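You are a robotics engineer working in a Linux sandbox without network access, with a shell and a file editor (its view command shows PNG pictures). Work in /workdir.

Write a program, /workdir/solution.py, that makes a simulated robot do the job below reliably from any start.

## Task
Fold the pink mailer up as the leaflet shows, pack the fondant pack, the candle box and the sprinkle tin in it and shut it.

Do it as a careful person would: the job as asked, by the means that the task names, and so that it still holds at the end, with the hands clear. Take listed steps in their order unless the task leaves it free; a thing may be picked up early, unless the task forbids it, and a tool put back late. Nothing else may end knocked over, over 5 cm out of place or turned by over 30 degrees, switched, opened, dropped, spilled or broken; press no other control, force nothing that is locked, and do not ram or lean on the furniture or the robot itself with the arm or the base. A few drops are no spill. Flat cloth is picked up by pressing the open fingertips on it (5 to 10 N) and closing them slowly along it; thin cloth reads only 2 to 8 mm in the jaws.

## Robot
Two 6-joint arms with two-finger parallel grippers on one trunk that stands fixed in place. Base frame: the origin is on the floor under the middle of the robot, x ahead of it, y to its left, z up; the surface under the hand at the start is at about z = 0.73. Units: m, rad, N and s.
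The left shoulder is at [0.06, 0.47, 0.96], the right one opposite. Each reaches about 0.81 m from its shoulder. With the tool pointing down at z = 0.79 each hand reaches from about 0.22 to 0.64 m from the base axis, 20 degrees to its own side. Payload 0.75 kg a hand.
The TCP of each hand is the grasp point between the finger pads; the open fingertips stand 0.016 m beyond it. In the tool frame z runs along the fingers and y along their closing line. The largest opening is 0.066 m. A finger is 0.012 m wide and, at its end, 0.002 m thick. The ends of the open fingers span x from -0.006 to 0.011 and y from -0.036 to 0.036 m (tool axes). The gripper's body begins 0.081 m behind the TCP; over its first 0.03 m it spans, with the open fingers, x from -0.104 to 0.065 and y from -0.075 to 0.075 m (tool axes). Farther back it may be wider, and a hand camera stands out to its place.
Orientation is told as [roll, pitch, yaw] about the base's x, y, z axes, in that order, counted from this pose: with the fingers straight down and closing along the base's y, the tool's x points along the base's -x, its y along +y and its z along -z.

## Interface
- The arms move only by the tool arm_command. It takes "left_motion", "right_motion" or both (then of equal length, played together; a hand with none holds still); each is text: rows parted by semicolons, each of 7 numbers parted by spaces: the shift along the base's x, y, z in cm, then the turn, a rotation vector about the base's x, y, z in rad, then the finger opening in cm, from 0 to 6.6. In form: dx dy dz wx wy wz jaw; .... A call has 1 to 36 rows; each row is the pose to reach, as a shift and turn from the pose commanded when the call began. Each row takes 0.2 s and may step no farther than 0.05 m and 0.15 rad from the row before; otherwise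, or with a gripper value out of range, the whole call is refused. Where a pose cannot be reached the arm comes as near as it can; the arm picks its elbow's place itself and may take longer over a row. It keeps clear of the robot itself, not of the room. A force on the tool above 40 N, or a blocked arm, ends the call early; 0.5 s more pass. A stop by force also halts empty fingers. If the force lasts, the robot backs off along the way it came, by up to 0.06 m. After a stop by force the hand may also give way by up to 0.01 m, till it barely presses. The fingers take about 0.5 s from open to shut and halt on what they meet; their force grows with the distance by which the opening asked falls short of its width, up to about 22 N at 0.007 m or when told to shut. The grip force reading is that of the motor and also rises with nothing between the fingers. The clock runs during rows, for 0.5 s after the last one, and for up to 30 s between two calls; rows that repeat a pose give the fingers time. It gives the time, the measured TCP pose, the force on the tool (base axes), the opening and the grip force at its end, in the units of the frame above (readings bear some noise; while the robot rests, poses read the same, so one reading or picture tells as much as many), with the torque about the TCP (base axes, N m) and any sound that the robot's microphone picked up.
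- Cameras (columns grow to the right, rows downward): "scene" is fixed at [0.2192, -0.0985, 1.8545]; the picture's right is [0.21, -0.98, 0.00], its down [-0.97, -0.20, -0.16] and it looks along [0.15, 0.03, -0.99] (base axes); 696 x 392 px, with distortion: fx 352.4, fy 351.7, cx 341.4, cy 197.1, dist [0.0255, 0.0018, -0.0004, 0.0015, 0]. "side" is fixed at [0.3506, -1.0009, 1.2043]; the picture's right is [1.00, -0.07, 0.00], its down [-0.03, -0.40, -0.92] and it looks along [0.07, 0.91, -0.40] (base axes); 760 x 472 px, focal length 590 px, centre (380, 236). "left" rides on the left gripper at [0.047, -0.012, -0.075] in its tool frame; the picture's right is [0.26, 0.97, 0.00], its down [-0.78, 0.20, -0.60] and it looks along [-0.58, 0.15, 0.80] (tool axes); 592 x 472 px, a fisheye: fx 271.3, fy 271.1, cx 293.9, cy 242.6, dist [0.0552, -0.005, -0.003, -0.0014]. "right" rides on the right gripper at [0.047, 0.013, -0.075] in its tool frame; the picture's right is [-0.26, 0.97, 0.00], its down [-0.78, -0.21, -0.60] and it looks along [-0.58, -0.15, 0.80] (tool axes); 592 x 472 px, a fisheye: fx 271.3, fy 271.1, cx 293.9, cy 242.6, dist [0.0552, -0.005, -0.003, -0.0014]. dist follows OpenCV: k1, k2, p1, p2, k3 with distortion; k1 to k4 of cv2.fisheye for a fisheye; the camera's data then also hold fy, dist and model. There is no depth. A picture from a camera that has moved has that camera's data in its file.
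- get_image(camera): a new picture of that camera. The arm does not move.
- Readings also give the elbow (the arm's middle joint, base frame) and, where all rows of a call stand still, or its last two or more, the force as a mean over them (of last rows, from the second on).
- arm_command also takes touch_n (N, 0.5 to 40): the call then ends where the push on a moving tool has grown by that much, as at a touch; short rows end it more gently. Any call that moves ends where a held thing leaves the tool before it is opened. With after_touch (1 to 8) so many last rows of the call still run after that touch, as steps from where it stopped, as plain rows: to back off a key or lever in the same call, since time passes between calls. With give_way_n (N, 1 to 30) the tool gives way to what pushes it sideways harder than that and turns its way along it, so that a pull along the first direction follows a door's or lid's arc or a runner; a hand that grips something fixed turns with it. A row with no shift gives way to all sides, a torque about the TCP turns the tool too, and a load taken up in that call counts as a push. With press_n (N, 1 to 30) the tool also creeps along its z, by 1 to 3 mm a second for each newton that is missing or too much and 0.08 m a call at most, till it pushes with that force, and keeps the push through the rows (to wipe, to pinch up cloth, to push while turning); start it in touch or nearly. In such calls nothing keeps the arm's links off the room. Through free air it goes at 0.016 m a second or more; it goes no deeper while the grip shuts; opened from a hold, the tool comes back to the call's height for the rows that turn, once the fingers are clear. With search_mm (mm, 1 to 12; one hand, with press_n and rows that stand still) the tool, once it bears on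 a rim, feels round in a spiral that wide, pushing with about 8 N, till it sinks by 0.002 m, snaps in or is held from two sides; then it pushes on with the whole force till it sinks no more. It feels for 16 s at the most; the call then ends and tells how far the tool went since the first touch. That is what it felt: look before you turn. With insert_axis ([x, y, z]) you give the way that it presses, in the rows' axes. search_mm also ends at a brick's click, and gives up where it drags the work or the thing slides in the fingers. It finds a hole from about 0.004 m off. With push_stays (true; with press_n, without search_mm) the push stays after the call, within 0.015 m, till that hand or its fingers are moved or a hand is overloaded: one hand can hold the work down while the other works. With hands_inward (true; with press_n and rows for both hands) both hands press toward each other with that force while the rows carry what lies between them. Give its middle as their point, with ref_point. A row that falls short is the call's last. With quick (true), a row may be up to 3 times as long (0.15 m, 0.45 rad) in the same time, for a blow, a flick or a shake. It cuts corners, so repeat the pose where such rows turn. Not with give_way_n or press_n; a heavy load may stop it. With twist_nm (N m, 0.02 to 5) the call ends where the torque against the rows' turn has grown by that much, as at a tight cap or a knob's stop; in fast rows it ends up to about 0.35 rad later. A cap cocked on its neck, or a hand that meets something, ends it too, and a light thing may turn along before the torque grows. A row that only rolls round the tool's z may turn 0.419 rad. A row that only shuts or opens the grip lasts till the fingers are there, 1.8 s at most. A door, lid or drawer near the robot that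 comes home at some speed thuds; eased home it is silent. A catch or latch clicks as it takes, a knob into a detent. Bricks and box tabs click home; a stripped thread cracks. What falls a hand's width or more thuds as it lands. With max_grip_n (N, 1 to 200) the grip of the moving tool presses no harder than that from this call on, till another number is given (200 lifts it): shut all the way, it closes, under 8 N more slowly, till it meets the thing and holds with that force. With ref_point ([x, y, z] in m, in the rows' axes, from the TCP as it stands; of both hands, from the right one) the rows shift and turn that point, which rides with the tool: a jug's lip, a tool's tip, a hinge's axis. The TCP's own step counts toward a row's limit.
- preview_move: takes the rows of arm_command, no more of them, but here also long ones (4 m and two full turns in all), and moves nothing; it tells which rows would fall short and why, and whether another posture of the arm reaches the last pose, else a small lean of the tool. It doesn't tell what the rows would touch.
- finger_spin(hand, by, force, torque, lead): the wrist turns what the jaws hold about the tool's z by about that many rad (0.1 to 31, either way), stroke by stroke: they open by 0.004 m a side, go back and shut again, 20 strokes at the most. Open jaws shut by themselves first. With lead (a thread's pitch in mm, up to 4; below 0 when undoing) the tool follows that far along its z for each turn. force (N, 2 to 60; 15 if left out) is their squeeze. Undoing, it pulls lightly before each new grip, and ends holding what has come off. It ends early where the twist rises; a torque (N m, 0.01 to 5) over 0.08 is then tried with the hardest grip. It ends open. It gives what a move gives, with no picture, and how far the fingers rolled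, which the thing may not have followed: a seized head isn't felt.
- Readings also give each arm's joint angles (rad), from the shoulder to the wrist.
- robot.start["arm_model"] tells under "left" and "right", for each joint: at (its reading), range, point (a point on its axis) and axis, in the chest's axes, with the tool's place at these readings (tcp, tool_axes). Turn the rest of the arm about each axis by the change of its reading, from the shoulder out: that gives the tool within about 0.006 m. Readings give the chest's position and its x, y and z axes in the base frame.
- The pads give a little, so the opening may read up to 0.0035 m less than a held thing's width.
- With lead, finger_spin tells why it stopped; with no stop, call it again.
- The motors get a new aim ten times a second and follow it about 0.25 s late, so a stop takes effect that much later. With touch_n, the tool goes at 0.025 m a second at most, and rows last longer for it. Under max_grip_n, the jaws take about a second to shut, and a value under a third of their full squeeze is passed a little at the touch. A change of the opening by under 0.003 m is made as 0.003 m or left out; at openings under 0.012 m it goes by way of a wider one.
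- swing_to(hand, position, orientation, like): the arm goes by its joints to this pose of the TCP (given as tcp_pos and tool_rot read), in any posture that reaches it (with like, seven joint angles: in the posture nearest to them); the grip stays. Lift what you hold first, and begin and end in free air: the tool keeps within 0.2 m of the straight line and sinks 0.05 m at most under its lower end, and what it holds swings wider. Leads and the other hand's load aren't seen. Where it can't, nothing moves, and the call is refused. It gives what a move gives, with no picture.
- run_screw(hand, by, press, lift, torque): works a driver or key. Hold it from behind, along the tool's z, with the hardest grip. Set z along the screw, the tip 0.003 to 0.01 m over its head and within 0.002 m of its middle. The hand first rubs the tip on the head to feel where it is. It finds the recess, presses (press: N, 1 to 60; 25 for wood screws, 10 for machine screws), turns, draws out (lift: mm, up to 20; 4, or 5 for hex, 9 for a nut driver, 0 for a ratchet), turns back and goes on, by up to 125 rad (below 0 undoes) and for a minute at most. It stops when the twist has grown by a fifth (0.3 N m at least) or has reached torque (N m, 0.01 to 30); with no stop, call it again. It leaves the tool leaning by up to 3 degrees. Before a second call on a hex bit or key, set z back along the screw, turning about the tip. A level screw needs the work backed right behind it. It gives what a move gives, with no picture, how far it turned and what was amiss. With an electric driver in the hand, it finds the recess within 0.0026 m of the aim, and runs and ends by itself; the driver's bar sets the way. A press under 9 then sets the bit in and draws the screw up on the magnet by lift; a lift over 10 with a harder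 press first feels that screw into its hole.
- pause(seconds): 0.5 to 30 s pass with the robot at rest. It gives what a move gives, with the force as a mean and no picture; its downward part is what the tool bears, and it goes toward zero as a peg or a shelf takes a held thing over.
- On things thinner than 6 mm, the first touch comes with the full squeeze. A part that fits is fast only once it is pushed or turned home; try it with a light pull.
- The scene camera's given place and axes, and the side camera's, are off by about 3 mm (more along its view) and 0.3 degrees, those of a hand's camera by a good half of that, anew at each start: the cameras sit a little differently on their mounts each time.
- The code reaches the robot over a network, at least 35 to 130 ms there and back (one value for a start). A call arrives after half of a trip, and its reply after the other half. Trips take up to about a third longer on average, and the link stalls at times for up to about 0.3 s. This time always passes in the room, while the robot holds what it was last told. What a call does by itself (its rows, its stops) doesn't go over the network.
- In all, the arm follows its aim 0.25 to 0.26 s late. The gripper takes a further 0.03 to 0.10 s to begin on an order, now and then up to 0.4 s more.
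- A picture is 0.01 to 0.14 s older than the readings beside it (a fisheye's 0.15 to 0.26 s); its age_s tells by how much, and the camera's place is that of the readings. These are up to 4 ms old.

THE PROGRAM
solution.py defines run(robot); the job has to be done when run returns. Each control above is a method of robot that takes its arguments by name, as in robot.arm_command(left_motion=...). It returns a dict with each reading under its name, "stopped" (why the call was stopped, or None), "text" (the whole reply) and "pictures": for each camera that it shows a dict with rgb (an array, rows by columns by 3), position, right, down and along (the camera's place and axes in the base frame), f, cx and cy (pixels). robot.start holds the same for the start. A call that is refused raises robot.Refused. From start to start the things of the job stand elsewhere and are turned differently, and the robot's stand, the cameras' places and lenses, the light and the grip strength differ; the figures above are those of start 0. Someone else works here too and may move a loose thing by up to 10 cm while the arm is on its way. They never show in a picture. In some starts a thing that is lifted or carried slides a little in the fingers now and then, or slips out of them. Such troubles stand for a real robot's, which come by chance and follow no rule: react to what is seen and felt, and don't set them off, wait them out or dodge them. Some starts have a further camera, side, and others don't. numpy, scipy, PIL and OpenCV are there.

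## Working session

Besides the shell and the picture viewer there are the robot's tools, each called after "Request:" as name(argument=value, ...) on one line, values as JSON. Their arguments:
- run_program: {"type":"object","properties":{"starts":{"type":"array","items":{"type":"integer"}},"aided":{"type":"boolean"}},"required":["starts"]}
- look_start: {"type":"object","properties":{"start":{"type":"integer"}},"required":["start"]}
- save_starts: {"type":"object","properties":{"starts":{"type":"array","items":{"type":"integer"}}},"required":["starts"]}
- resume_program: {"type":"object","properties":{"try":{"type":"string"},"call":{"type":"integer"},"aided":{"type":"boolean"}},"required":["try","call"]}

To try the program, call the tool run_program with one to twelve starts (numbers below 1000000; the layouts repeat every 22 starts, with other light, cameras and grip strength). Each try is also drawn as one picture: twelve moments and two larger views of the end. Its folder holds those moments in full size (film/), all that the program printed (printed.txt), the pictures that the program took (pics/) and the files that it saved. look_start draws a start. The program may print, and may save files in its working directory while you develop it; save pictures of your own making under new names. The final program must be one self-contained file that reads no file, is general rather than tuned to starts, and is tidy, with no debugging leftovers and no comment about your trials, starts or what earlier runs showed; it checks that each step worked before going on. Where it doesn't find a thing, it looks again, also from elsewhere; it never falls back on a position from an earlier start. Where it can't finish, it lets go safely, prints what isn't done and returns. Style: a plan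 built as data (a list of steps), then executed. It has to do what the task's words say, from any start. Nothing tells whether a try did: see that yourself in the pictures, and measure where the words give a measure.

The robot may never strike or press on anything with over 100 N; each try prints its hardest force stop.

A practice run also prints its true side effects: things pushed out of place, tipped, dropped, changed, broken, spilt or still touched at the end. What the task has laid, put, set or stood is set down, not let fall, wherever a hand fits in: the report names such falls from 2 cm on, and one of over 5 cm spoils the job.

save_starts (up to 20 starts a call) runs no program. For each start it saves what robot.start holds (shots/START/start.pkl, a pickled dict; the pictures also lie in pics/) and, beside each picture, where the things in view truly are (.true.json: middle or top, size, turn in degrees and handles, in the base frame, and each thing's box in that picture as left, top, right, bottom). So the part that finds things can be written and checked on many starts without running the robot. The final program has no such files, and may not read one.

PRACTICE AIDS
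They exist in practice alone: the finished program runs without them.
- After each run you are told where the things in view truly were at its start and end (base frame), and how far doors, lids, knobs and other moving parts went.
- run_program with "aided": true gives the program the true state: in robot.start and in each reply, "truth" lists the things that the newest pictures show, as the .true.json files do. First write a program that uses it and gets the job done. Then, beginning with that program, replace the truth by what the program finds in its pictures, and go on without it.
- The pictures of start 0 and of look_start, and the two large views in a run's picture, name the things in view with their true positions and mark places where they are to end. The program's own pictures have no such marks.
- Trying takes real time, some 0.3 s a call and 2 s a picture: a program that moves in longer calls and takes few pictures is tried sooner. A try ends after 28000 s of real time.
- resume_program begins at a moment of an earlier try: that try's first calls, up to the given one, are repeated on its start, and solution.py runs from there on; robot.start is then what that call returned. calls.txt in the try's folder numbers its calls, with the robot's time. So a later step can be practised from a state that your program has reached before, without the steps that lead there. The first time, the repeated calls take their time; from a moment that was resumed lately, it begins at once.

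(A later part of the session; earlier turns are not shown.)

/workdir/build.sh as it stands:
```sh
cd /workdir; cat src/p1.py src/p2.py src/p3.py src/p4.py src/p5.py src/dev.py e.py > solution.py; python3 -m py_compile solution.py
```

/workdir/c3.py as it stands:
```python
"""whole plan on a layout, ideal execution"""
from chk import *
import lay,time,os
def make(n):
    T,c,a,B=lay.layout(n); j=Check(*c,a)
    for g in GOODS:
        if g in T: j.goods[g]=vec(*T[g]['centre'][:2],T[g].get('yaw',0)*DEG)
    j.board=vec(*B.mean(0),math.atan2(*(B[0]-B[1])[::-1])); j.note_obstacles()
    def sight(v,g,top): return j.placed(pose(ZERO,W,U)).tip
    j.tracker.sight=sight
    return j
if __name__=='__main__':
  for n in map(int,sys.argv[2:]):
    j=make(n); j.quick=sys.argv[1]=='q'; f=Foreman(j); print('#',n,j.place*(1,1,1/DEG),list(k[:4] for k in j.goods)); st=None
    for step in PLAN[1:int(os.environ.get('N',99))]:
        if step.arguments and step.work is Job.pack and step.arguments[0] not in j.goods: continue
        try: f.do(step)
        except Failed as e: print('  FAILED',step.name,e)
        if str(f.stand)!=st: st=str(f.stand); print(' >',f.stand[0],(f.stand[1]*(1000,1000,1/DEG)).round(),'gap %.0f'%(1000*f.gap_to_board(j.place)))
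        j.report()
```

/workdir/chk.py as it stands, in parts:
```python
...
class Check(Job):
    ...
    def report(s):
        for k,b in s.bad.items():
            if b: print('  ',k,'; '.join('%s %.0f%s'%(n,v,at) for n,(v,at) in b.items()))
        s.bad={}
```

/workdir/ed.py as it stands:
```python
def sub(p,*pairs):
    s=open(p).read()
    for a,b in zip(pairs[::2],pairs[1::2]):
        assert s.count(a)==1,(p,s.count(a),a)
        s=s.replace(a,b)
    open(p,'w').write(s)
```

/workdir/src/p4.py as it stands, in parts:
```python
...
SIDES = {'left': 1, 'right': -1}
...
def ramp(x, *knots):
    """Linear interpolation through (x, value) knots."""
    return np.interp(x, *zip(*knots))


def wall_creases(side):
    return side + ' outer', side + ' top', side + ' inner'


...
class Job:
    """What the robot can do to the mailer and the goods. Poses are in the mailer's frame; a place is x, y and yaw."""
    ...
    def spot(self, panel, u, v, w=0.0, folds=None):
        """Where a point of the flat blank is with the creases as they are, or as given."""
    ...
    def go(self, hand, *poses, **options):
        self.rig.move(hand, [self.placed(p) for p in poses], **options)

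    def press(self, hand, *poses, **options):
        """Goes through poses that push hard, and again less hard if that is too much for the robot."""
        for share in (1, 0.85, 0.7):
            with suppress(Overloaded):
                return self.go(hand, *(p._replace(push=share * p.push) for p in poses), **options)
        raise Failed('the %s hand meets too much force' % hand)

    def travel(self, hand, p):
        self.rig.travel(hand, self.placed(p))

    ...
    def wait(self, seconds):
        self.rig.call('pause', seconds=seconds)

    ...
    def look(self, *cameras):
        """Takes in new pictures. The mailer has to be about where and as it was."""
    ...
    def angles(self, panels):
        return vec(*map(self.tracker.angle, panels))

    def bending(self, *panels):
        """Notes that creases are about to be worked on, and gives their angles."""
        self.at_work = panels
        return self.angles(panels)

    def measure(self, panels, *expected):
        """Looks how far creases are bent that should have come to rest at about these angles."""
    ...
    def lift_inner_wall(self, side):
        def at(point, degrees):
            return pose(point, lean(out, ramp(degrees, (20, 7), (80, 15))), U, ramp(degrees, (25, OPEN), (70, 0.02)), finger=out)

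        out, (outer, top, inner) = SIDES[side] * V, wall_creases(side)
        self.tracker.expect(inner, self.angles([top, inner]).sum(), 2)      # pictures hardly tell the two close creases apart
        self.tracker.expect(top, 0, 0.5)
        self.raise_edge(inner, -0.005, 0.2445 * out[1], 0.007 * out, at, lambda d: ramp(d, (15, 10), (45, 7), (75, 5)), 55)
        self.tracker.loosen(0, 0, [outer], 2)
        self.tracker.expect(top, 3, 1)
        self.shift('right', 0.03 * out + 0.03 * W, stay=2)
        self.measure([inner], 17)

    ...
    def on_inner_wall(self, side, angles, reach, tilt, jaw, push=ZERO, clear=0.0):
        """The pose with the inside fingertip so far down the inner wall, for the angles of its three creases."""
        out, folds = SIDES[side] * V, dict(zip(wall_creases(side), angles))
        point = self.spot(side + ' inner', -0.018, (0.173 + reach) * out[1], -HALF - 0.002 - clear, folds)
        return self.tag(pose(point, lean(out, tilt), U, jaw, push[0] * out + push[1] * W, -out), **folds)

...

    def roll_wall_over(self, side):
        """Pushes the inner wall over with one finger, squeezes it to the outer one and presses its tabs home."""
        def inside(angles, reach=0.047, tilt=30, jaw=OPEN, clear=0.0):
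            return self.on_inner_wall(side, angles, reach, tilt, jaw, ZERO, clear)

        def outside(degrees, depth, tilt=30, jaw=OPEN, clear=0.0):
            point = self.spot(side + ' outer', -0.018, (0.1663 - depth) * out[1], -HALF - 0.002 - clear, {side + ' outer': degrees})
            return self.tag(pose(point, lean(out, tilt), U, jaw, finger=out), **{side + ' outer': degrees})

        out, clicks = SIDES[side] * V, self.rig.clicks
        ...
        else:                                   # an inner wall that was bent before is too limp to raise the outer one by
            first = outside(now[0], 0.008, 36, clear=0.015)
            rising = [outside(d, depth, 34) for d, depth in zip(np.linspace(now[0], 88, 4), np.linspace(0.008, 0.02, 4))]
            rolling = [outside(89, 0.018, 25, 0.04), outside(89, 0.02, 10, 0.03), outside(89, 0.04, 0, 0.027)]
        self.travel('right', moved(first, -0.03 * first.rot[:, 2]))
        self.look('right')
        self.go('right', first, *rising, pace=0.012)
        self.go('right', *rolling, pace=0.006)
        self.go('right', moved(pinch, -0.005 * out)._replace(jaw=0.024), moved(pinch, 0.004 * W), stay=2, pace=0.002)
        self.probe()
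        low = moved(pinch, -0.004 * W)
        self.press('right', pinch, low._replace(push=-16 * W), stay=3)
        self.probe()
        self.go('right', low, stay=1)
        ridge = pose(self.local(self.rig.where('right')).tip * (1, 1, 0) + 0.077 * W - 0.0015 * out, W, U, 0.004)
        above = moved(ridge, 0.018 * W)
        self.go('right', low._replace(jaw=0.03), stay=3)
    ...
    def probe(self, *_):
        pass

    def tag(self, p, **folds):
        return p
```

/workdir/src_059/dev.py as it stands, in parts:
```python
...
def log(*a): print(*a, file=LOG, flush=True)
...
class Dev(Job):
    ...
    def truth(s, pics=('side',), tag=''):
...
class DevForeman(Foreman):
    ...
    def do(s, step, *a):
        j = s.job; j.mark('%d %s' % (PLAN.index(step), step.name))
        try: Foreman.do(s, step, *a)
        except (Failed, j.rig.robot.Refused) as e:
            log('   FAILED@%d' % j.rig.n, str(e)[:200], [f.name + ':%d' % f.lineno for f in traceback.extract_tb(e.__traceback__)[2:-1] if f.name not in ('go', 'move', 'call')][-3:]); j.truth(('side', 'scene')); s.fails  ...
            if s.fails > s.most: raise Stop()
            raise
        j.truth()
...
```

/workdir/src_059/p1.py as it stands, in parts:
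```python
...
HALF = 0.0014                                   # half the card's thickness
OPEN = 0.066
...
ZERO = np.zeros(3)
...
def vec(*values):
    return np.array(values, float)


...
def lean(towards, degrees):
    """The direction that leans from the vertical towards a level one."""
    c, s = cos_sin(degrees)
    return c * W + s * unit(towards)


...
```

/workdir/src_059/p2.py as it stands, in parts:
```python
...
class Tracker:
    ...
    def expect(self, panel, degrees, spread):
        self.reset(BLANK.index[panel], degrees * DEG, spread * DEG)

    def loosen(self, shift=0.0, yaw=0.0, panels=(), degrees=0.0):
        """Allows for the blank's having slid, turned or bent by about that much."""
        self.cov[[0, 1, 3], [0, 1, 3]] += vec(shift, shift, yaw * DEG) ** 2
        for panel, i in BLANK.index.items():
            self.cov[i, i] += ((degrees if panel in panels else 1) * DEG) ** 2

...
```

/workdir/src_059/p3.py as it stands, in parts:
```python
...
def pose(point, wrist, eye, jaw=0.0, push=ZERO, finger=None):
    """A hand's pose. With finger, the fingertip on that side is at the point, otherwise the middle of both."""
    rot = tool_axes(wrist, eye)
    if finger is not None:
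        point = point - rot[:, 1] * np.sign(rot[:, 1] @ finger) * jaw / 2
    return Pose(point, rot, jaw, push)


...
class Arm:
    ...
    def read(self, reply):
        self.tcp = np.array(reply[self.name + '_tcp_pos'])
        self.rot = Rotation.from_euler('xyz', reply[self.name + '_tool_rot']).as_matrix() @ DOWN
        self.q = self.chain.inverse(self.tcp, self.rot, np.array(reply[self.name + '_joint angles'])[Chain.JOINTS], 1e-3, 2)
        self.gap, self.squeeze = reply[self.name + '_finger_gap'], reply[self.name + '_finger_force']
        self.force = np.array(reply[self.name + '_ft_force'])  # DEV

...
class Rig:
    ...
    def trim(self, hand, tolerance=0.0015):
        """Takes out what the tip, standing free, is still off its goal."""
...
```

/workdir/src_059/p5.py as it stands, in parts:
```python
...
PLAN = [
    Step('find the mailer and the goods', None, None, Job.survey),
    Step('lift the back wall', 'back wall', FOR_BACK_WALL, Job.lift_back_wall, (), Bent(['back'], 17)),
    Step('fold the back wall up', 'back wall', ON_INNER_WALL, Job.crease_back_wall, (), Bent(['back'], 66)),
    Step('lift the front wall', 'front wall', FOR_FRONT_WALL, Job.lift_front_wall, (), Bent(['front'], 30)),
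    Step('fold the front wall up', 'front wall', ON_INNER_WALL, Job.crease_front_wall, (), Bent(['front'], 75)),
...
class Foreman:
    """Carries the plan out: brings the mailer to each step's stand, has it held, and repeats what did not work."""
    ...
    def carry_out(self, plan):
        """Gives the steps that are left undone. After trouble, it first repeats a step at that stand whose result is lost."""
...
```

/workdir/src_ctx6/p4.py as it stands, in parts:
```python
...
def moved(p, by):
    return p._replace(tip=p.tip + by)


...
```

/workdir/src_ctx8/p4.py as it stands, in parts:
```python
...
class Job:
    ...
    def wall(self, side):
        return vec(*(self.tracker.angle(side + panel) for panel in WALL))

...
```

```bash
cd /workdir; export OMP_NUM_THREADS=1
python3 - <<'E'
from ed import sub
sub('src/p4.py','''    def roll_wall_over(self, side):
''','''    def crease_ridge(self, side):
        """Bends the same crease when the inner wall is too limp to press on, by pressing on the ridge itself."""
        def at(outer, top, force, clear=0.0):
            folds = dict(zip(wall_creases(side), (outer, top)))
            point, along = self.spot(side + ' inner', -0.018, 0.173 * out[1], 0, folds), lean(out, 90 - outer)
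            point += (0.0025 + clear) * along + 0.001 * out
            return self.tag(pose(point, lean(out, ramp(outer, (50, 30), (90, 10))), U, 0.003, -force * along), **folds)

        out, (outer, top, inner) = SIDES[side] * V, self.bending(*wall_creases(side))
        first = at(outer, 45, 0, 0.006)
        self.travel('right', at(outer, 45, 0, 0.04))
        self.look('right')
        self.go('right', first, free=True, stay=1)
        self.rig.trim('right')
        self.go('right', *(at(d, 45, 3) for d in np.linspace(outer, 89, 6)), pace=0.004, stay=1)
        self.press('right', at(89, 70, 12), at(89, 90, 22), pace=0.002, stay=1)
        self.wait(6)
        self.go('right', at(89, 65, 3), at(outer, 55, 1), at(outer, 55, 0, 0.02), pace=0.005, stay=2)
        self.tracker.loosen(0.003, 1.5)
        self.measure(wall_creases(side), outer, 55, inner)

    def roll_wall_over(self, side):
''')
E
cat > e.py <<'E'
STATE = '059_start115/s312.pkl'
def script(j):
    j.boss.most = 0; j.split = 2; j.rig.verbose = True
    j.crease_ridge('right'); j.truth(); j.split = 0
    log('undone', [s.name for s in j.boss.carry_out(PLAN[10:11])]); j.truth(('side', 'scene'))
E
bash build.sh
```

```text
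(no output)
```

Request:
resume_program(try="059_start115", call=312, aided=true)

```text
start 115: the program ran to its end; ended at 704 s after 56 calls; force stops 0; side effects: kit box back is still touched; kit box lid is still touched; picture: runs/061_start115/film.png
truly, at the start (base frame, m): pink mailer middle [0.372, -0.188, 0.731], turned -105.0 degrees; fondant pack middle [0.503, 0.256, 0.746], turned -27.0 degrees; pink mailer inside top [0.376, -0.189, 0.733], turned -105.0 degrees; candle box middle [0.537, 0.339, 0.746], turned -18.0 degrees; sprinkle tin middle [0.469, 0.173, 0.746], turned -22.0 degrees; pink mailer left inner wall middle [0.425, 0.014, 0.731], turned to 0.0 degrees (shut 90.0, open 0.0); goods board middle [0.503, 0.256, 0.734], turned -22.0 degrees; pink mailer left front ear middle [0.31, -0.052, 0.731], turned to -0.0 degrees (shut 90.0, open 0.0); pink mailer left wall top middle [0.415, -0.024, 0.731], turned to 0.0 degrees (shut 90.0, open 0.0); pink mailer left outer wall middle [0.405, -0.063, 0.731], turned to -0.0 degrees (shut 90.0, open 0.0); pink mailer front wall middle [0.28, -0.164, 0.731], turned to 0.0 degrees (shut 90.0, open 0.0); pink mailer left back ear middle [0.493, -0.1, 0.731], turned to 0.0 degrees (shut 90.0, open 0.0); pink mailer back wall middle [0.465, -0.213, 0.731], turned to -0.0 degrees (shut 90.0, open 0.0); pink mailer right front ear middle [0.252, -0.277, 0.731], turned to -0.0 degrees (shut 90.0, open 0.0); pink mailer right outer wall middle [0.339, -0.314, 0.731], turned to -0.0 degrees (shut 90.0, open 0.0); pink mailer left lid wing middle [0.583, -0.13, 0.731], turned to 0.0 degrees (shut 90.0, open 0.0)
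truly, at the end (base frame, m): pink mailer middle [0.39, -0.274, 0.732], turned -56.0 degrees; fondant pack middle [0.503, 0.256, 0.746], turned -27.0 degrees; pink mailer inside top [0.394, -0.272, 0.733], turned -56.0 degrees; candle box middle [0.537, 0.339, 0.746], turned -18.0 degrees; sprinkle tin middle [0.469, 0.173, 0.746], turned -22.0 degrees; pink mailer left back ear middle [0.374, -0.145, 0.767], turned to -0.7 degrees (shut 90.0, open 0.0); pink mailer left lid wing middle [0.377, -0.152, 0.862], turned to 1.3 degrees (shut 90.0, open 0.0); pink mailer right inner wall middle [0.451, -0.364, 0.809], turned to 66.1 degrees (shut 90.0, open 0.0); pink mailer back wall middle [0.439, -0.241, 0.768], turned to 89.8 degrees (shut 90.0, open 0.0); pink mailer lid middle [0.439, -0.242, 0.862], turned to 0.8 degrees (shut 90.0, open 0.0); pink mailer left outer wall middle [0.317, -0.167, 0.732], turned to 0.1 degrees (shut 90.0, open 0.0); pink mailer right front ear middle [0.411, -0.368, 0.769], turned to 92.1 degrees (shut 90.0, open 0.0); pink mailer right lid wing middle [0.5, -0.332, 0.862], turned to -0.1 degrees (shut 90.0, open 0.0); pink mailer right wall top middle [0.469, -0.391, 0.791], turned to 38.8 degrees (shut 90.0, open 0.0); pink mailer left wall top middle [0.295, -0.134, 0.732], turned to 0.4 degrees (shut 90.0, open 0.0); pink mailer right outer wall middle [0.456, -0.371, 0.76], turned to 50.0 degrees (shut 90.0, open 0.0)
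truly, parts that move: pink mailer left inner wall turns from 90 (shut) to 0 (open) degrees: 0 at the start, 0 to 0 on the way, 0 at the end; pink mailer left front ear turns from 90 (shut) to 0 (open) degrees: -0 at the start, -0 to -0 on the way, -0 at the end; pink mailer left wall top turns from 90 (shut) to 0 (open) degrees: 0 at the start, 0 to 0.4 on the way, 0.4 at the end; pink mailer left outer wall turns from 90 (shut) to 0 (open) degrees: -0 at the start, -0 to 0.2 on the way, 0.1 at the end; pink mailer front wall turns from 90 (shut) to 0 (open) degrees: 0 at the start, 0 to 84.7 on the way, 84.5 at the end; pink mailer left back ear turns from 90 (shut) to 0 (open) degrees: 0 at the start, -0.7 to 0 on the way, -0.7 at the end; pink mailer back wall turns from 90 (shut) to 0 (open) degrees: -0 at the start, -0 to 90.6 on the way, 89.8 at the end; pink mailer right front ear turns from 90 (shut) to 0 (open) degrees: -0 at the start, -0 to 96.6 on the way, 92.1 at the end
```

```bash
cd /workdir; cat runs/$(ls runs | tail -1)/log.txt | cut -c1-150 | head -70
```

```text
   look r@314 99/13  rt 55/39 ri 48/64
    r [ -19. -132.   71.] err [-0.8  0.6 -0.9] F [ 8. -7. -4.] gap 4.2 grip 0.1
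   TRUE@part (0.390 -0.274 34) back=90 rfe=94 rbe=90 ro=51 rt=39 ri=64
    r [ -20. -113.   79.] err [-2.3 -0.6 -1. ] F [ 8. -5. -2.] gap 4.2 grip 0.0
    r [-20. -92.  81.] err [-1.7 -1.8 -0.7] F [ 8. -5. -4.] gap 4.2 grip 0.1
   TRUE@part ro=58
    r [-22. -90.  75.] err [-4.1 -1.  -1.8] F [-4. -0. 29.] gap 3.6 grip 0.0
   TRUE@wait rt=45 ri=72
    r [ -18. -139.   64.] err [-0.2  1.9 -1.5] F [-6.  5.  3.] gap 4.2 grip 0.1
   TRUE@part ro=37 ri=68
    r [ -17. -154.   82.] err [ 0.5 -0.1  0.8] F [ 0.  0. -7.] gap 4.2 grip 0.2
   TRUE@part rt=39 ri=64
   measure@344   ro 39/40 rt 55/39 ri 48/64
== s345 t=662 10 roll the right wall over
   look r@347 109/9  rt 55/39 ri 48/64
    r [-18. -77.  76.] err [ 0.1 -5.9  2.6] F [ 7. -6. -4.] gap 66.0 grip 0.3
    r [-16. -84.  36.] err [ 2.  -0.8  1.8] F [ 2. -1.  5.] gap 25.8 grip 0.8
    r [-20. -91.  19.] err [-2.3 -0.6 -1.8] F [ 1.  1. -3.] gap 8.7 grip 9.5
   TRUE@probe (0.388 -0.274 33 tilt 1) front=84 rfe=90 ro=90 rt=68 ri=112
    r [-20. -91.  19.] err [-2.3 -0.6 -1.8] F [ 1.  1. -3.] gap 8.7 grip 9.5
    r [-18. -91.  16.] err [-0.3 -1.4  3. ] F [-4.  2. 30.] gap 8.1 grip 32.8
   TRUE@probe (0.389 -0.274 34)
    r [-18. -91.  16.] err [-0.3 -1.4  3. ] F [-4.  2. 30.] gap 8.1 grip 32.8
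    r [-18. -90.  84.] err [ 0.2 -0.5  0. ] F [ 1. -1.  4.] gap 4.5 grip 0.1
    r [-19. -90.  75.] err [-0.4  0.2 -1.5] F [ 1. -0. 27.] gap 4.5 grip 0.9
   TRUE@probe ro=50 rt=43 ri=76
    r [-19. -90.  75.] err [-0.4  0.2 -1.5] F [ 1. -0. 27.] gap 4.5 grip 0.9
   TRUE@wait rt=39 ri=66
   measure@366   ro 50/50 rt 56/39 ri 48/66
   FAILED@366 the right wall sprang open again ['roll_wall_over:1429']
STOP
```

```bash
cd /workdir; export OMP_NUM_THREADS=1; python3 - <<'E'
import re
s=open('src/p4.py').read()
a=s.index('    def crease_ridge'); b=s.index('    def roll_wall_over')
s=s[:a]+'''    def on_outer_wall(self, side, degrees, depth, tilt, jaw, clear=0.0):
        """The pose with the outside fingertip so far down the outer wall."""
        out, folds = SIDES[side] * V, {side + ' outer': degrees}
        point = self.spot(side + ' outer', -0.018, (0.1663 - depth) * out[1], -HALF - 0.001 - clear, folds)
        return self.tag(pose(point, lean(out, tilt), U, jaw, finger=out), **folds)

    def crease_ridge(self, side):
        """Bends the same crease when the inner wall is too limp to press on: one finger raises the wall, one presses its ridge."""
        def at(degrees, depth=0.007, clear=0.0):
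            return self.on_outer_wall(side, degrees, depth, 38, 0.01, clear)

        out, (outer, top, inner) = SIDES[side] * V, self.bending(*wall_creases(side))
        first = at(outer, clear=0.018)
        self.travel('right', moved(first, -0.04 * first.rot[:, 2]))
        self.look('right')
        self.go('right', first, free=True, stay=1)
        self.rig.trim('right')
        self.go('right', *(at(d) for d in np.linspace(outer, 89, 6)), pace=0.005, stay=1)
        self.probe()
        self.press('right', at(89)._replace(push=-2 * out - 6 * W), at(89)._replace(push=-3 * out - 22 * W), stay=1)
        self.wait(6)
        self.go('right', at(89), at(70), at(50, clear=0.02), pace=0.005, stay=2)
        self.tracker.loosen(0.003, 1.5)
        self.measure(wall_creases(side), outer, 55, inner)

'''+s[b:]
open('src/p4.py','w').write(s)
E
cat > e.py <<'E'
STATE = '059_start115/s312.pkl'
def script(j):
    j.boss.most = 0; j.rig.verbose = True
    j.crease_ridge('right'); j.truth(); j.split = 0
    log('undone', [s.name for s in j.boss.carry_out(PLAN[10:11])]); j.truth(('side', 'scene'))
E
bash build.sh
```

```text
(no output)
```

Request:
resume_program(try="059_start115", call=312, aided=true)

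```text
start 115: the program ran to its end; ended at 700 s after 39 calls; force stops 0; side effects: kit box back is still touched; kit box lid is still touched; picture: runs/062_start115/film.png
truly, at the start (base frame, m): pink mailer middle [0.372, -0.188, 0.731], turned -105.0 degrees; fondant pack middle [0.503, 0.256, 0.746], turned -27.0 degrees; pink mailer inside top [0.376, -0.189, 0.733], turned -105.0 degrees; candle box middle [0.537, 0.339, 0.746], turned -18.0 degrees; sprinkle tin middle [0.469, 0.173, 0.746], turned -22.0 degrees; pink mailer left inner wall middle [0.425, 0.014, 0.731], turned to 0.0 degrees (shut 90.0, open 0.0); goods board middle [0.503, 0.256, 0.734], turned -22.0 degrees; pink mailer left front ear middle [0.31, -0.052, 0.731], turned to -0.0 degrees (shut 90.0, open 0.0); pink mailer left wall top middle [0.415, -0.024, 0.731], turned to 0.0 degrees (shut 90.0, open 0.0); pink mailer left outer wall middle [0.405, -0.063, 0.731], turned to -0.0 degrees (shut 90.0, open 0.0); pink mailer front wall middle [0.28, -0.164, 0.731], turned to 0.0 degrees (shut 90.0, open 0.0); pink mailer left back ear middle [0.493, -0.1, 0.731], turned to 0.0 degrees (shut 90.0, open 0.0); pink mailer back wall middle [0.465, -0.213, 0.731], turned to -0.0 degrees (shut 90.0, open 0.0); pink mailer right front ear middle [0.252, -0.277, 0.731], turned to -0.0 degrees (shut 90.0, open 0.0); pink mailer right outer wall middle [0.339, -0.314, 0.731], turned to -0.0 degrees (shut 90.0, open 0.0); pink mailer left lid wing middle [0.583, -0.13, 0.731], turned to 0.0 degrees (shut 90.0, open 0.0)
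truly, at the end (base frame, m): pink mailer middle [0.391, -0.274, 0.732], turned -56.0 degrees; fondant pack middle [0.503, 0.256, 0.746], turned -27.0 degrees; pink mailer inside top [0.394, -0.272, 0.733], turned -56.0 degrees; candle box middle [0.537, 0.339, 0.746], turned -18.0 degrees; sprinkle tin middle [0.469, 0.173, 0.746], turned -22.0 degrees; pink mailer left back ear middle [0.374, -0.145, 0.767], turned to -0.7 degrees (shut 90.0, open 0.0); pink mailer left lid wing middle [0.377, -0.151, 0.862], turned to 1.3 degrees (shut 90.0, open 0.0); pink mailer right inner wall middle [0.45, -0.361, 0.81], turned to 66.2 degrees (shut 90.0, open 0.0); pink mailer back wall middle [0.44, -0.241, 0.768], turned to 90.0 degrees (shut 90.0, open 0.0); pink mailer lid middle [0.439, -0.241, 0.862], turned to 0.8 degrees (shut 90.0, open 0.0); pink mailer left outer wall middle [0.318, -0.167, 0.732], turned to 0.2 degrees (shut 90.0, open 0.0); pink mailer right front ear middle [0.411, -0.367, 0.769], turned to 93.6 degrees (shut 90.0, open 0.0); pink mailer right wall top middle [0.469, -0.389, 0.792], turned to 38.8 degrees (shut 90.0, open 0.0); pink mailer right lid wing middle [0.501, -0.332, 0.862], turned to -0.1 degrees (shut 90.0, open 0.0); pink mailer right outer wall middle [0.456, -0.37, 0.76], turned to 51.7 degrees (shut 90.0, open 0.0); pink mailer left wall top middle [0.295, -0.134, 0.732], turned to 0.4 degrees (shut 90.0, open 0.0)
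truly, parts that move: pink mailer left inner wall turns from 90 (shut) to 0 (open) degrees: 0 at the start, 0 to 0 on the way, 0 at the end; pink mailer left front ear turns from 90 (shut) to 0 (open) degrees: -0 at the start, -0 to -0 on the way, -0 at the end; pink mailer left wall top turns from 90 (shut) to 0 (open) degrees: 0 at the start, 0 to 0.4 on the way, 0.4 at the end; pink mailer left outer wall turns from 90 (shut) to 0 (open) degrees: -0 at the start, -0 to 0.3 on the way, 0.2 at the end; pink mailer front wall turns from 90 (shut) to 0 (open) degrees: 0 at the start, 0 to 84.6 on the way, 84.5 at the end; pink mailer left back ear turns from 90 (shut) to 0 (open) degrees: 0 at the start, -0.7 to 0 on the way, -0.7 at the end; pink mailer back wall turns from 90 (shut) to 0 (open) degrees: -0 at the start, -0 to 90.9 on the way, 90 at the end; pink mailer right front ear turns from 90 (shut) to 0 (open) degrees: -0 at the start, -0 to 95.4 on the way, 93.6 at the end
```

```bash
cd /workdir; cat runs/$(ls runs | tail -1)/log.txt | cut -c1-150 | head -70
```

```text
   look r@314 64/8  rt 55/39 ri 48/64
    r [ -19. -100.   73.] err [-0.8 -7.   2. ] F [ 7. -7. -4.] gap 10.2 grip 0.0
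   TRUE@probe (0.390 -0.274 34) back=90 rfe=94 rbe=90 ro=90 rt=39 ri=64
    r [ -19. -100.   73.] err [-0.8 -7.   2. ] F [ 7. -7. -4.] gap 10.2 grip 0.0
    r [ -19. -100.   72.] err [-1.  -6.9  1.8] F [-0. -6. 19.] gap 11.1 grip 3.3
   TRUE@wait rbe=99
    r [ -19. -156.   44.] err [-0.5 -7.5  3. ] F [-7.  2.  5.] gap 10.2 grip 0.0
   measure@326   ro 40/41 rt 55/39 ri 49/64
   TRUE rbe=93 ro=40
== s327 t=657 10 roll the right wall over
   look r@329 81/31  ro 40/46 rt 55/39 ri 49/64
    r [-21. -74.  74.] err [-3.1 -2.8  0.8] F [ 7. -7. -5.] gap 66.0 grip 0.1
    r [-19. -84.  36.] err [-1.  -0.7  1.3] F [ 2. -2.  5.] gap 25.5 grip 1.0
    r [-19. -91.  21.] err [-1.3 -1.5 -0.3] F [-1. -0. -3.] gap 8.4 grip 19.5
   TRUE@probe (0.389 -0.274 33 tilt 1) front=84 rfe=90 ro=90 rt=68 ri=112
    r [-19. -91.  21.] err [-1.3 -1.5 -0.3] F [-1. -0. -3.] gap 8.4 grip 19.5
    r [-17. -93.  14.] err [ 1.4 -2.5  0.6] F [-3.  0. 22.] gap 8.4 grip 19.0
   TRUE@probe (0.390 -0.274 34)
    r [-17. -93.  14.] err [ 1.4 -2.5  0.6] F [-3.  0. 22.] gap 8.4 grip 19.0
    r [-20. -91.  84.] err [-3.5 -0.3  0.3] F [ 1. -0.  3.] gap 4.8 grip 0.0
    r [-18. -88.  75.] err [-1.4  2.5 -2.5] F [-1.  0. 29.] gap 5.1 grip 0.9
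   TRUE@probe rfe=95 ro=54 rt=43 ri=75
    r [-18. -88.  75.] err [-1.4  2.5 -2.5] F [-1.  0. 29.] gap 5.1 grip 0.9
   TRUE@wait rt=39 ri=66
   measure@349   ro 52/52 rt 47/39 ri 58/66
   FAILED@349 the right wall sprang open again ['roll_wall_over:1433']
STOP
```

```bash
cd /workdir; export OMP_NUM_THREADS=1; python3 - <<'E'
from ed import sub
sub('src/p4.py','''        def at(degrees, depth=0.007, clear=0.0):
            return self.on_outer_wall(side, degrees, depth, 38, 0.01, clear)
''','''        def at(degrees, depth=0.008, jaw=0.04, clear=0.0):
            return self.on_outer_wall(side, degrees, depth, 50, jaw, clear)
''','''        self.go('right', *(at(d) for d in np.linspace(outer, 89, 6)), pace=0.005, stay=1)
        self.probe()
        self.press('right', at(89)._replace(push=-2 * out - 6 * W), at(89)._replace(push=-3 * out - 22 * W), stay=1)
        self.wait(6)
        self.go('right', at(89), at(70), at(50, clear=0.02), pace=0.005, stay=2)
''','''        self.go('right', *(at(d) for d in np.linspace(outer, 90, 6)), at(90, 0.001, 0.013), pace=0.005, stay=2)
        self.probe()
        self.press('right', at(90, 0.008, 0.013)._replace(push=-out - 6 * W), at(90, 0.008, 0.013)._replace(push=-2 * out - 22 * W), stay=1)
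        self.wait(6)
        self.go('right', at(90, 0.004, 0.013), at(90), at(70), at(50, clear=0.02), pace=0.005, stay=2)
''')
E
cat > c10.py <<'E'
from c3 import *
j=make(5); j.quick=True; f=Foreman(j)
for k,step in enumerate(PLAN[1:17],1):
    if step.work is Job.roll_wall_over:
        side=step.arguments[0]
        for p,d in zip(wall_creases(side),(50,40,64)): j.tracker.expect(p,d,1)
        j.bad={}; j.quick=False; j.crease_ridge(side); j.report(); j.quick=True
    f.do(step)
E
python3 c10.py 2>&1 | cut -c1-220; bash build.sh
```

```text
(no output)
```

Request:
resume_program(try="059_start115", call=312, aided=true)

```text
start 115: the program ran to its end; ended at 653 s after 9 calls; force stops 0; side effects: kit box back is still touched; kit box lid is still touched; kit box right side is still touched; picture: runs/063_start115/film.png
truly, at the start (base frame, m): pink mailer middle [0.372, -0.188, 0.731], turned -105.0 degrees; fondant pack middle [0.503, 0.256, 0.746], turned -27.0 degrees; pink mailer inside top [0.376, -0.189, 0.733], turned -105.0 degrees; candle box middle [0.537, 0.339, 0.746], turned -18.0 degrees; sprinkle tin middle [0.469, 0.173, 0.746], turned -22.0 degrees; pink mailer left inner wall middle [0.425, 0.014, 0.731], turned to 0.0 degrees (shut 90.0, open 0.0); goods board middle [0.503, 0.256, 0.734], turned -22.0 degrees; pink mailer left front ear middle [0.31, -0.052, 0.731], turned to -0.0 degrees (shut 90.0, open 0.0); pink mailer left wall top middle [0.415, -0.024, 0.731], turned to 0.0 degrees (shut 90.0, open 0.0); pink mailer left outer wall middle [0.405, -0.063, 0.731], turned to -0.0 degrees (shut 90.0, open 0.0); pink mailer front wall middle [0.28, -0.164, 0.731], turned to 0.0 degrees (shut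 90.0, open 0.0); pink mailer left back ear middle [0.493, -0.1, 0.731], turned to 0.0 degrees (shut 90.0, open 0.0); pink mailer back wall middle [0.465, -0.213, 0.731], turned to -0.0 degrees (shut 90.0, open 0.0); pink mailer right front ear middle [0.252, -0.277, 0.731], turned to -0.0 degrees (shut 90.0, open 0.0); pink mailer right outer wall middle [0.339, -0.314, 0.731], turned to -0.0 degrees (shut 90.0, open 0.0); pink mailer left lid wing middle [0.583, -0.13, 0.731], turned to 0.0 degrees (shut 90.0, open 0.0)
truly, at the end (base frame, m): pink mailer middle [0.389, -0.274, 0.731], turned -56.0 degrees; fondant pack middle [0.503, 0.256, 0.746], turned -27.0 degrees; pink mailer inside top [0.393, -0.272, 0.733], turned -56.0 degrees; candle box middle [0.537, 0.339, 0.746], turned -18.0 degrees; sprinkle tin middle [0.469, 0.173, 0.746], turned -22.0 degrees; pink mailer right wall top middle [0.442, -0.354, 0.807], turned to 47.6 degrees (shut 90.0, open 0.0); pink mailer left back ear middle [0.374, -0.145, 0.767], turned to -0.7 degrees (shut 90.0, open 0.0); pink mailer right inner wall middle [0.422, -0.324, 0.798], turned to 63.8 degrees (shut 90.0, open 0.0); pink mailer right front ear middle [0.409, -0.369, 0.769], turned to 89.4 degrees (shut 90.0, open 0.0); pink mailer right outer wall middle [0.442, -0.354, 0.768], turned to 86.1 degrees (shut 90.0, open 0.0); pink mailer left lid wing middle [0.377, -0.152, 0.862], turned to 1.3 degrees (shut 90.0, open 0.0); pink mailer right back ear middle [0.466, -0.332, 0.767], turned to 89.5 degrees (shut 90.0, open 0.0); pink mailer right lid wing middle [0.498, -0.333, 0.862], turned to -0.1 degrees (shut 90.0, open 0.0); pink mailer back wall middle [0.438, -0.242, 0.768], turned to 90.1 degrees (shut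 90.0, open 0.0); pink mailer lid middle [0.438, -0.242, 0.862], turned to 0.8 degrees (shut 90.0, open 0.0); pink mailer left outer wall middle [0.317, -0.166, 0.732], turned to 0.2 degrees (shut 90.0, open 0.0)
truly, parts that move: pink mailer left inner wall turns from 90 (shut) to 0 (open) degrees: 0 at the start, 0 to 0 on the way, 0 at the end; pink mailer left front ear turns from 90 (shut) to 0 (open) degrees: -0 at the start, -0 to -0 on the way, -0 at the end; pink mailer left wall top turns from 90 (shut) to 0 (open) degrees: 0 at the start, 0 to 0.4 on the way, 0.4 at the end; pink mailer left outer wall turns from 90 (shut) to 0 (open) degrees: -0 at the start, -0 to 0.2 on the way, 0.2 at the end; pink mailer front wall turns from 90 (shut) to 0 (open) degrees: 0 at the start, 0 to 0 on the way, 0 at the end; pink mailer left back ear turns from 90 (shut) to 0 (open) degrees: 0 at the start, -0.7 to 0 on the way, -0.7 at the end; pink mailer back wall turns from 90 (shut) to 0 (open) degrees: -0 at the start, -0 to 90.1 on the way, 90.1 at the end; pink mailer right front ear turns from 90 (shut) to 0 (open) degrees: -0 at the start, -0 to 93.5 on the way, 89.4 at the end
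```

```bash
cd /workdir; cat runs/$(ls runs | tail -1)/log.txt | cut -c1-150 | head -70
```

```text
   look r@314 91/4  rt 55/39 ri 48/64
    r [-18. -93.  79.] err [ 0.4 -1.5  0.4] F [-6.  5.  3.] gap 13.2 grip 0.2
   TRUE@probe (0.389 -0.274 34) back=90 rfe=94 rbe=91 ro=88 rt=39 ri=64
    r [-18. -93.  79.] err [ 0.4 -1.5  0.4] F [-6.  5.  3.] gap 13.2 grip 0.2
    r [-18. -91.  66.] err [-0.1  0.3 -5.4] F [ 4. -5. 21.] gap 16.2 grip 14.8
   TRUE@wait rfe=89 rt=92
   TEXT 321 stopped in row 8 (right hand): the held thing left the tool; the commanded pose is now the measured one
FAILED the right arm stopped short (stopped in row 8 (right hand): the held thing left the tool; the commanded pose is now the measured one) ['    sel
```

```bash
cd /workdir; export OMP_NUM_THREADS=1; python3 - <<'E'
s=open('src/p4.py').read()
a=s.index('    def on_outer_wall'); b=s.index("        self.go('right', moved(pinch, -0.005 * out)._replace(jaw=0.024)")
s=s[:a]+'''    def straddle_wall(self, side, now):
        """Pushes the inner wall over with one finger, which raises the outer one too, and ends astride both."""
        def at(angles, reach=0.047, tilt=30, jaw=OPEN, clear=0.0):
            return self.on_inner_wall(side, angles, reach, tilt, jaw, ZERO, clear)

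        first = at(now, clear=0.015)
        self.travel('right', moved(first, -0.025 * first.rot[:, 2]))
        self.look('right')
        self.go('right', first, *(at((d, now[1] + 5, now[2] + 5)) for d in np.linspace(now[0], 87, 4)), pace=0.012)
        self.go('right', at((87, 70, 25)), at((87, 78, 42), 0.051, 24), at((88, 82, 55), 0.057, 12, 0.057),
                pose(vec(-0.018, 0.078 * SIDES[side], 0.015), W, U, 0.042), pace=0.006)

    def straddle_limp_wall(self, side, now):
        """The same for an inner wall that was rolled before: one finger raises the outer wall, the other bends its top over."""
        def at(degrees, depth=0.008, tilt=50, jaw=0.04, clear=0.0):
            folds = {side + ' outer': degrees}
            point = self.spot(side + ' outer', -0.018, (0.1663 - depth) * out[1], -HALF - 0.001 - clear, folds)
            return self.tag(pose(point, lean(out, tilt), U, jaw, finger=out), **folds)

        out = SIDES[side] * V
        first, on_ridge = at(now[0], clear=0.018), at(90, jaw=0.013)
        self.travel('right', moved(first, -0.04 * first.rot[:, 2]))
        self.look('right')
        self.go('right', first, free=True, stay=1)
        self.rig.trim('right')
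        self.go('right', *(at(d) for d in np.linspace(now[0], 90, 6)), moved(on_ridge, 0.007 * W), pace=0.005, stay=2)
        self.press('right', on_ridge._replace(push=-out - 6 * W), on_ridge._replace(push=-2 * out - 22 * W), stay=1)
        self.wait(6)
        self.go('right', at(90, 0.012, jaw=0.03), stay=2)
        self.go('right', at(89, 0.018, 25), at(89, 0.02, 10, 0.03), at(89, 0.04, 0, 0.027), pace=0.006)

    def roll_wall_over(self, side):
        """Rolls the inner wall in, squeezes it to the outer one and presses its tabs home."""
        out, clicks = SIDES[side] * V, self.rig.clicks
        now, pinch = self.bending(*wall_creases(side)), pose(vec(-0.018, 0.09 * out[1], 0.017), W, U)
        self.straddle_wall(side, now) if now[1:].sum() < 88 else self.straddle_limp_wall(side, now)
'''+s[b:]
open('src/p4.py','w').write(s)
E
cat > e.py <<'E'
STATE = '059_start115/s312.pkl'
def script(j):
    j.boss.most = 1; j.rig.verbose = True
    log('undone', [s.name for s in j.boss.carry_out(PLAN[10:11])]); j.truth(('side', 'scene'))
E
bash build.sh
```

```text
(no output)
```

Request:
resume_program(try="059_start115", call=312, aided=true)

```text
start 115: the program ran to its end; ended at 687 s after 31 calls; force stops 0; side effects: kit box back is still touched; kit box lid is still touched; picture: runs/064_start115/film.png
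truly, at the start (base frame, m): pink mailer middle [0.372, -0.188, 0.731], turned -105.0 degrees; fondant pack middle [0.503, 0.256, 0.746], turned -27.0 degrees; pink mailer inside top [0.376, -0.189, 0.733], turned -105.0 degrees; candle box middle [0.537, 0.339, 0.746], turned -18.0 degrees; sprinkle tin middle [0.469, 0.173, 0.746], turned -22.0 degrees; pink mailer left inner wall middle [0.425, 0.014, 0.731], turned to 0.0 degrees (shut 90.0, open 0.0); goods board middle [0.503, 0.256, 0.734], turned -22.0 degrees; pink mailer left front ear middle [0.31, -0.052, 0.731], turned to -0.0 degrees (shut 90.0, open 0.0); pink mailer left wall top middle [0.415, -0.024, 0.731], turned to 0.0 degrees (shut 90.0, open 0.0); pink mailer left outer wall middle [0.405, -0.063, 0.731], turned to -0.0 degrees (shut 90.0, open 0.0); pink mailer front wall middle [0.28, -0.164, 0.731], turned to 0.0 degrees (shut 90.0, open 0.0); pink mailer left back ear middle [0.493, -0.1, 0.731], turned to 0.0 degrees (shut 90.0, open 0.0); pink mailer back wall middle [0.465, -0.213, 0.731], turned to -0.0 degrees (shut 90.0, open 0.0); pink mailer right front ear middle [0.252, -0.277, 0.731], turned to -0.0 degrees (shut 90.0, open 0.0); pink mailer right outer wall middle [0.339, -0.314, 0.731], turned to -0.0 degrees (shut 90.0, open 0.0); pink mailer left lid wing middle [0.583, -0.13, 0.731], turned to 0.0 degrees (shut 90.0, open 0.0)
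truly, at the end (base frame, m): pink mailer middle [0.39, -0.274, 0.731], turned -56.0 degrees; fondant pack middle [0.503, 0.256, 0.746], turned -27.0 degrees; pink mailer inside top [0.394, -0.272, 0.733], turned -56.0 degrees; candle box middle [0.537, 0.339, 0.746], turned -18.0 degrees; sprinkle tin middle [0.469, 0.173, 0.746], turned -22.0 degrees; pink mailer left back ear middle [0.374, -0.145, 0.767], turned to -0.7 degrees (shut 90.0, open 0.0); pink mailer left lid wing middle [0.377, -0.152, 0.862], turned to 1.3 degrees (shut 90.0, open 0.0); pink mailer right wall top middle [0.441, -0.349, 0.805], turned to 80.4 degrees (shut 90.0, open 0.0); pink mailer back wall middle [0.439, -0.241, 0.768], turned to 90.1 degrees (shut 90.0, open 0.0); pink mailer lid middle [0.438, -0.242, 0.862], turned to 0.7 degrees (shut 90.0, open 0.0); pink mailer left outer wall middle [0.317, -0.167, 0.732], turned to 0.3 degrees (shut 90.0, open 0.0); pink mailer right front ear middle [0.413, -0.368, 0.768], turned to 89.6 degrees (shut 90.0, open 0.0); pink mailer right lid wing middle [0.5, -0.332, 0.862], turned to -0.1 degrees (shut 90.0, open 0.0); pink mailer right inner wall middle [0.439, -0.346, 0.77], turned to 98.9 degrees (shut 90.0, open 0.0); pink mailer right outer wall middle [0.443, -0.352, 0.768], turned to 89.7 degrees (shut 90.0, open 0.0); pink mailer left wall top middle [0.295, -0.134, 0.732], turned to 0.4 degrees (shut 90.0, open 0.0)
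truly, parts that move: pink mailer left inner wall turns from 90 (shut) to 0 (open) degrees: 0 at the start, 0 to 0 on the way, 0 at the end; pink mailer left front ear turns from 90 (shut) to 0 (open) degrees: -0 at the start, -0 to -0 on the way, -0 at the end; pink mailer left wall top turns from 90 (shut) to 0 (open) degrees: 0 at the start, 0 to 0.4 on the way, 0.4 at the end; pink mailer left outer wall turns from 90 (shut) to 0 (open) degrees: -0 at the start, -0 to 0.3 on the way, 0.3 at the end; pink mailer front wall turns from 90 (shut) to 0 (open) degrees: 0 at the start, 0 to 84.6 on the way, 84.5 at the end; pink mailer left back ear turns from 90 (shut) to 0 (open) degrees: 0 at the start, -0.7 to 0 on the way, -0.7 at the end; pink mailer back wall turns from 90 (shut) to 0 (open) degrees: -0 at the start, -0 to 90.7 on the way, 90.1 at the end; pink mailer right front ear turns from 90 (shut) to 0 (open) degrees: -0 at the start, -0 to 93.5 on the way, 89.6 at the end
```

```bash
cd /workdir; cat runs/$(ls runs | tail -1)/log.txt | cut -c1-150 | head -70
```

```text
== s312 t=0 10 roll the right wall over
   look r@314 91/4  rt 55/39 ri 48/64
    r [-18. -93.  79.] err [ 0.5 -1.4  0.3] F [-6.  5.  3.] gap 13.2 grip 0.2
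    r [-18. -92.  68.] err [-0.3 -0.6 -4. ] F [ 1. -3. 23.] gap 15.9 grip 14.4
   TRUE@wait (0.389 -0.274 34) back=90 rfe=89 rbe=89 ro=88 rt=81 ri=74
    r [-19. -82.  35.] err [-0.6  0.2  0.8] F [ 2. -1.  4.] gap 26.4 grip 0.1
    r [-20. -90.  19.] err [-2.4 -0.1 -2.2] F [-0.  1. -7.] gap 8.4 grip 17.1
   TRUE@probe (0.389 -0.275 33 tilt 1) front=84 rt=68 ri=112
    r [-20. -90.  19.] err [-2.4 -0.1 -2.2] F [-0.  1. -7.] gap 8.4 grip 17.1
    r [-17. -91.  13.] err [ 0.7 -1.  -0.4] F [-2.  0. 24.] gap 8.1 grip 32.0
   TRUE@probe (0.390 -0.274 34) rt=75 ri=105
    r [-17. -91.  13.] err [ 0.7 -1.  -0.4] F [-2.  0. 24.] gap 8.1 grip 32.0
    r [-19. -90.  84.] err [-2.1 -0.8 -0.4] F [ 1. -1.  4.] gap 4.2 grip 0.1
   TEXT 332 heard: click, click
    r [-18. -89.  76.] err [-1.1  0.4 -1.3] F [-5.  1. 32.] gap 4.5 grip 0.2
   TRUE@probe rt=80 ri=99
    r [-18. -89.  76.] err [-1.1  0.4 -1.3] F [-5.  1. 32.] gap 4.5 grip 0.2
   measure@340   ro 90/90 rt 84/80 ri 96/99
undone []
== s343 t=681 end
```

```bash
cd /workdir; export OMP_NUM_THREADS=1
python3 - <<'E'
from ed import sub
sub('src/p4.py','''        self.tracker.expect(inner, self.angles([top, inner]).sum(), 2)      # pictures hardly tell the two close creases apart
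''','''        now = self.angles([top, inner]).sum()
        self.tracker.expect(inner, now, 2)                                  # pictures hardly tell the two close creases apart
''','''lambda d: ramp(d, (15, 10), (45, 7), (75, 5)), 55)''','''lambda d: ramp(d, (15, 10), (45, 7), (75, 5)), 49 + now)''',
"self.measure([inner], 17)","self.measure([inner], 13)")
E
cat > e.py <<'E'
STATE = '059_start114/s503.pkl'
def script(j):
    j.boss.most = 0; j.rig.verbose = True; j.split = 2; j.watch = ('lid', 'left wing', 'tuck'); j.said = {}
    log('undone', [s.name for s in j.boss.carry_out(PLAN[21:22])]); j.truth(('side', 'scene'))
E
bash build.sh
```

```text
(no output)
```

Request:
resume_program(try="059_start114", call=503, aided=true)

```text
start 114: the program ran to its end; ended at 1128 s after 53 calls; force stops 0; side effects: kit box right side is still touched; kit box right roll is still touched; picture: runs/065_start114/film.png
truly, at the start (base frame, m): pink mailer middle [0.371, -0.265, 0.731], turned -89.0 degrees; fondant pack middle [0.588, 0.151, 0.746], turned 8.0 degrees; pink mailer inside top [0.375, -0.265, 0.733], turned -89.0 degrees; candle box middle [0.568, 0.239, 0.746], turned 17.0 degrees; sprinkle tin middle [0.609, 0.063, 0.746], turned 13.0 degrees; pink mailer back wall middle [0.467, -0.263, 0.731], turned to 0.0 degrees (shut 90.0, open 0.0); pink mailer right back ear middle [0.468, -0.379, 0.731], turned to 0.0 degrees (shut 90.0, open 0.0); pink mailer right outer wall middle [0.374, -0.395, 0.731], turned to 0.0 degrees (shut 90.0, open 0.0); pink mailer lid middle [0.561, -0.261, 0.731], turned to 0.0 degrees (shut 90.0, open 0.0); pink mailer front wall middle [0.276, -0.267, 0.731], turned to -0.0 degrees (shut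 90.0, open 0.0); pink mailer left back ear middle [0.463, -0.147, 0.731], turned to 0.0 degrees (shut 90.0, open 0.0); pink mailer right wall top middle [0.375, -0.435, 0.731], turned to 0.0 degrees (shut 90.0, open 0.0); pink mailer right lid wing middle [0.563, -0.37, 0.731], turned to 0.0 degrees (shut 90.0, open 0.0); pink mailer left outer wall middle [0.369, -0.135, 0.731], turned to -0.0 degrees (shut 90.0, open 0.0); pink mailer right front ear middle [0.28, -0.383, 0.731], turned to 0.0 degrees (shut 90.0, open 0.0); goods board middle [0.588, 0.151, 0.734], turned 13.0 degrees
truly, at the end (base frame, m): pink mailer middle [0.302, -0.162, 0.732], turned -82.0 degrees; fondant pack middle [0.323, -0.193, 0.741], turned 8.0 degrees; pink mailer inside top [0.306, -0.161, 0.733], turned -82.0 degrees; candle box middle [0.307, -0.131, 0.742], turned 9.0 degrees; sprinkle tin middle [0.322, -0.162, 0.758], turned 43.0 degrees; pink mailer right wall top middle [0.315, -0.251, 0.804], turned to 93.0 degrees (shut 90.0, open 0.0); pink mailer right outer wall middle [0.316, -0.254, 0.768], turned to 89.8 degrees (shut 90.0, open 0.0); pink mailer right inner wall middle [0.315, -0.247, 0.768], turned to 86.4 degrees (shut 90.0, open 0.0); pink mailer right front ear middle [0.283, -0.256, 0.767], turned to 89.5 degrees (shut 90.0, open 0.0); pink mailer left lid wing middle [0.329, -0.051, 0.861], turned to 29.0 degrees (shut 90.0, open 0.0); pink mailer right lid wing middle [0.374, -0.262, 0.862], turned to -1.3 degrees (shut 90.0, open 0.0); pink mailer left wall top middle [0.289, -0.073, 0.805], turned to 84.0 degrees (shut 90.0, open 0.0); pink mailer left back ear middle [0.321, -0.068, 0.766], turned to 89.5 degrees (shut 90.0, open 0.0); pink mailer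 left outer wall middle [0.288, -0.069, 0.768], turned to 89.7 degrees (shut 90.0, open 0.0); pink mailer left inner wall middle [0.29, -0.077, 0.769], turned to 95.4 degrees (shut 90.0, open 0.0); pink mailer front wall middle [0.243, -0.171, 0.768], turned to 89.5 degrees (shut 90.0, open 0.0)
truly, parts that move: pink mailer back wall turns from 90 (shut) to 0 (open) degrees: 0 at the start, 0 to 138.9 on the way, 89.8 at the end; pink mailer right back ear turns from 90 (shut) to 0 (open) degrees: 0 at the start, -0.8 to 153.5 on the way, 89.5 at the end; pink mailer right outer wall turns from 90 (shut) to 0 (open) degrees: 0 at the start, -0.2 to 90.4 on the way, 89.8 at the end; pink mailer lid turns from 90 (shut) to 0 (open) degrees: 0 at the start, -0.4 to 12 on the way, 1.5 at the end; pink mailer front wall turns from 90 (shut) to 0 (open) degrees: -0 at the start, -0 to 142.7 on the way, 89.5 at the end; pink mailer left back ear turns from 90 (shut) to 0 (open) degrees: 0 at the start, -6.4 to 152.1 on the way, 89.5 at the end; pink mailer right wall top turns from 90 (shut) to 0 (open) degrees: 0 at the start, -0.1 to 94.9 on the way, 93 at the end; pink mailer right lid wing turns from 90 (shut) to 0 (open) degrees: 0 at the start, -1.3 to 0.4 on the way, -1.3 at the end
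```

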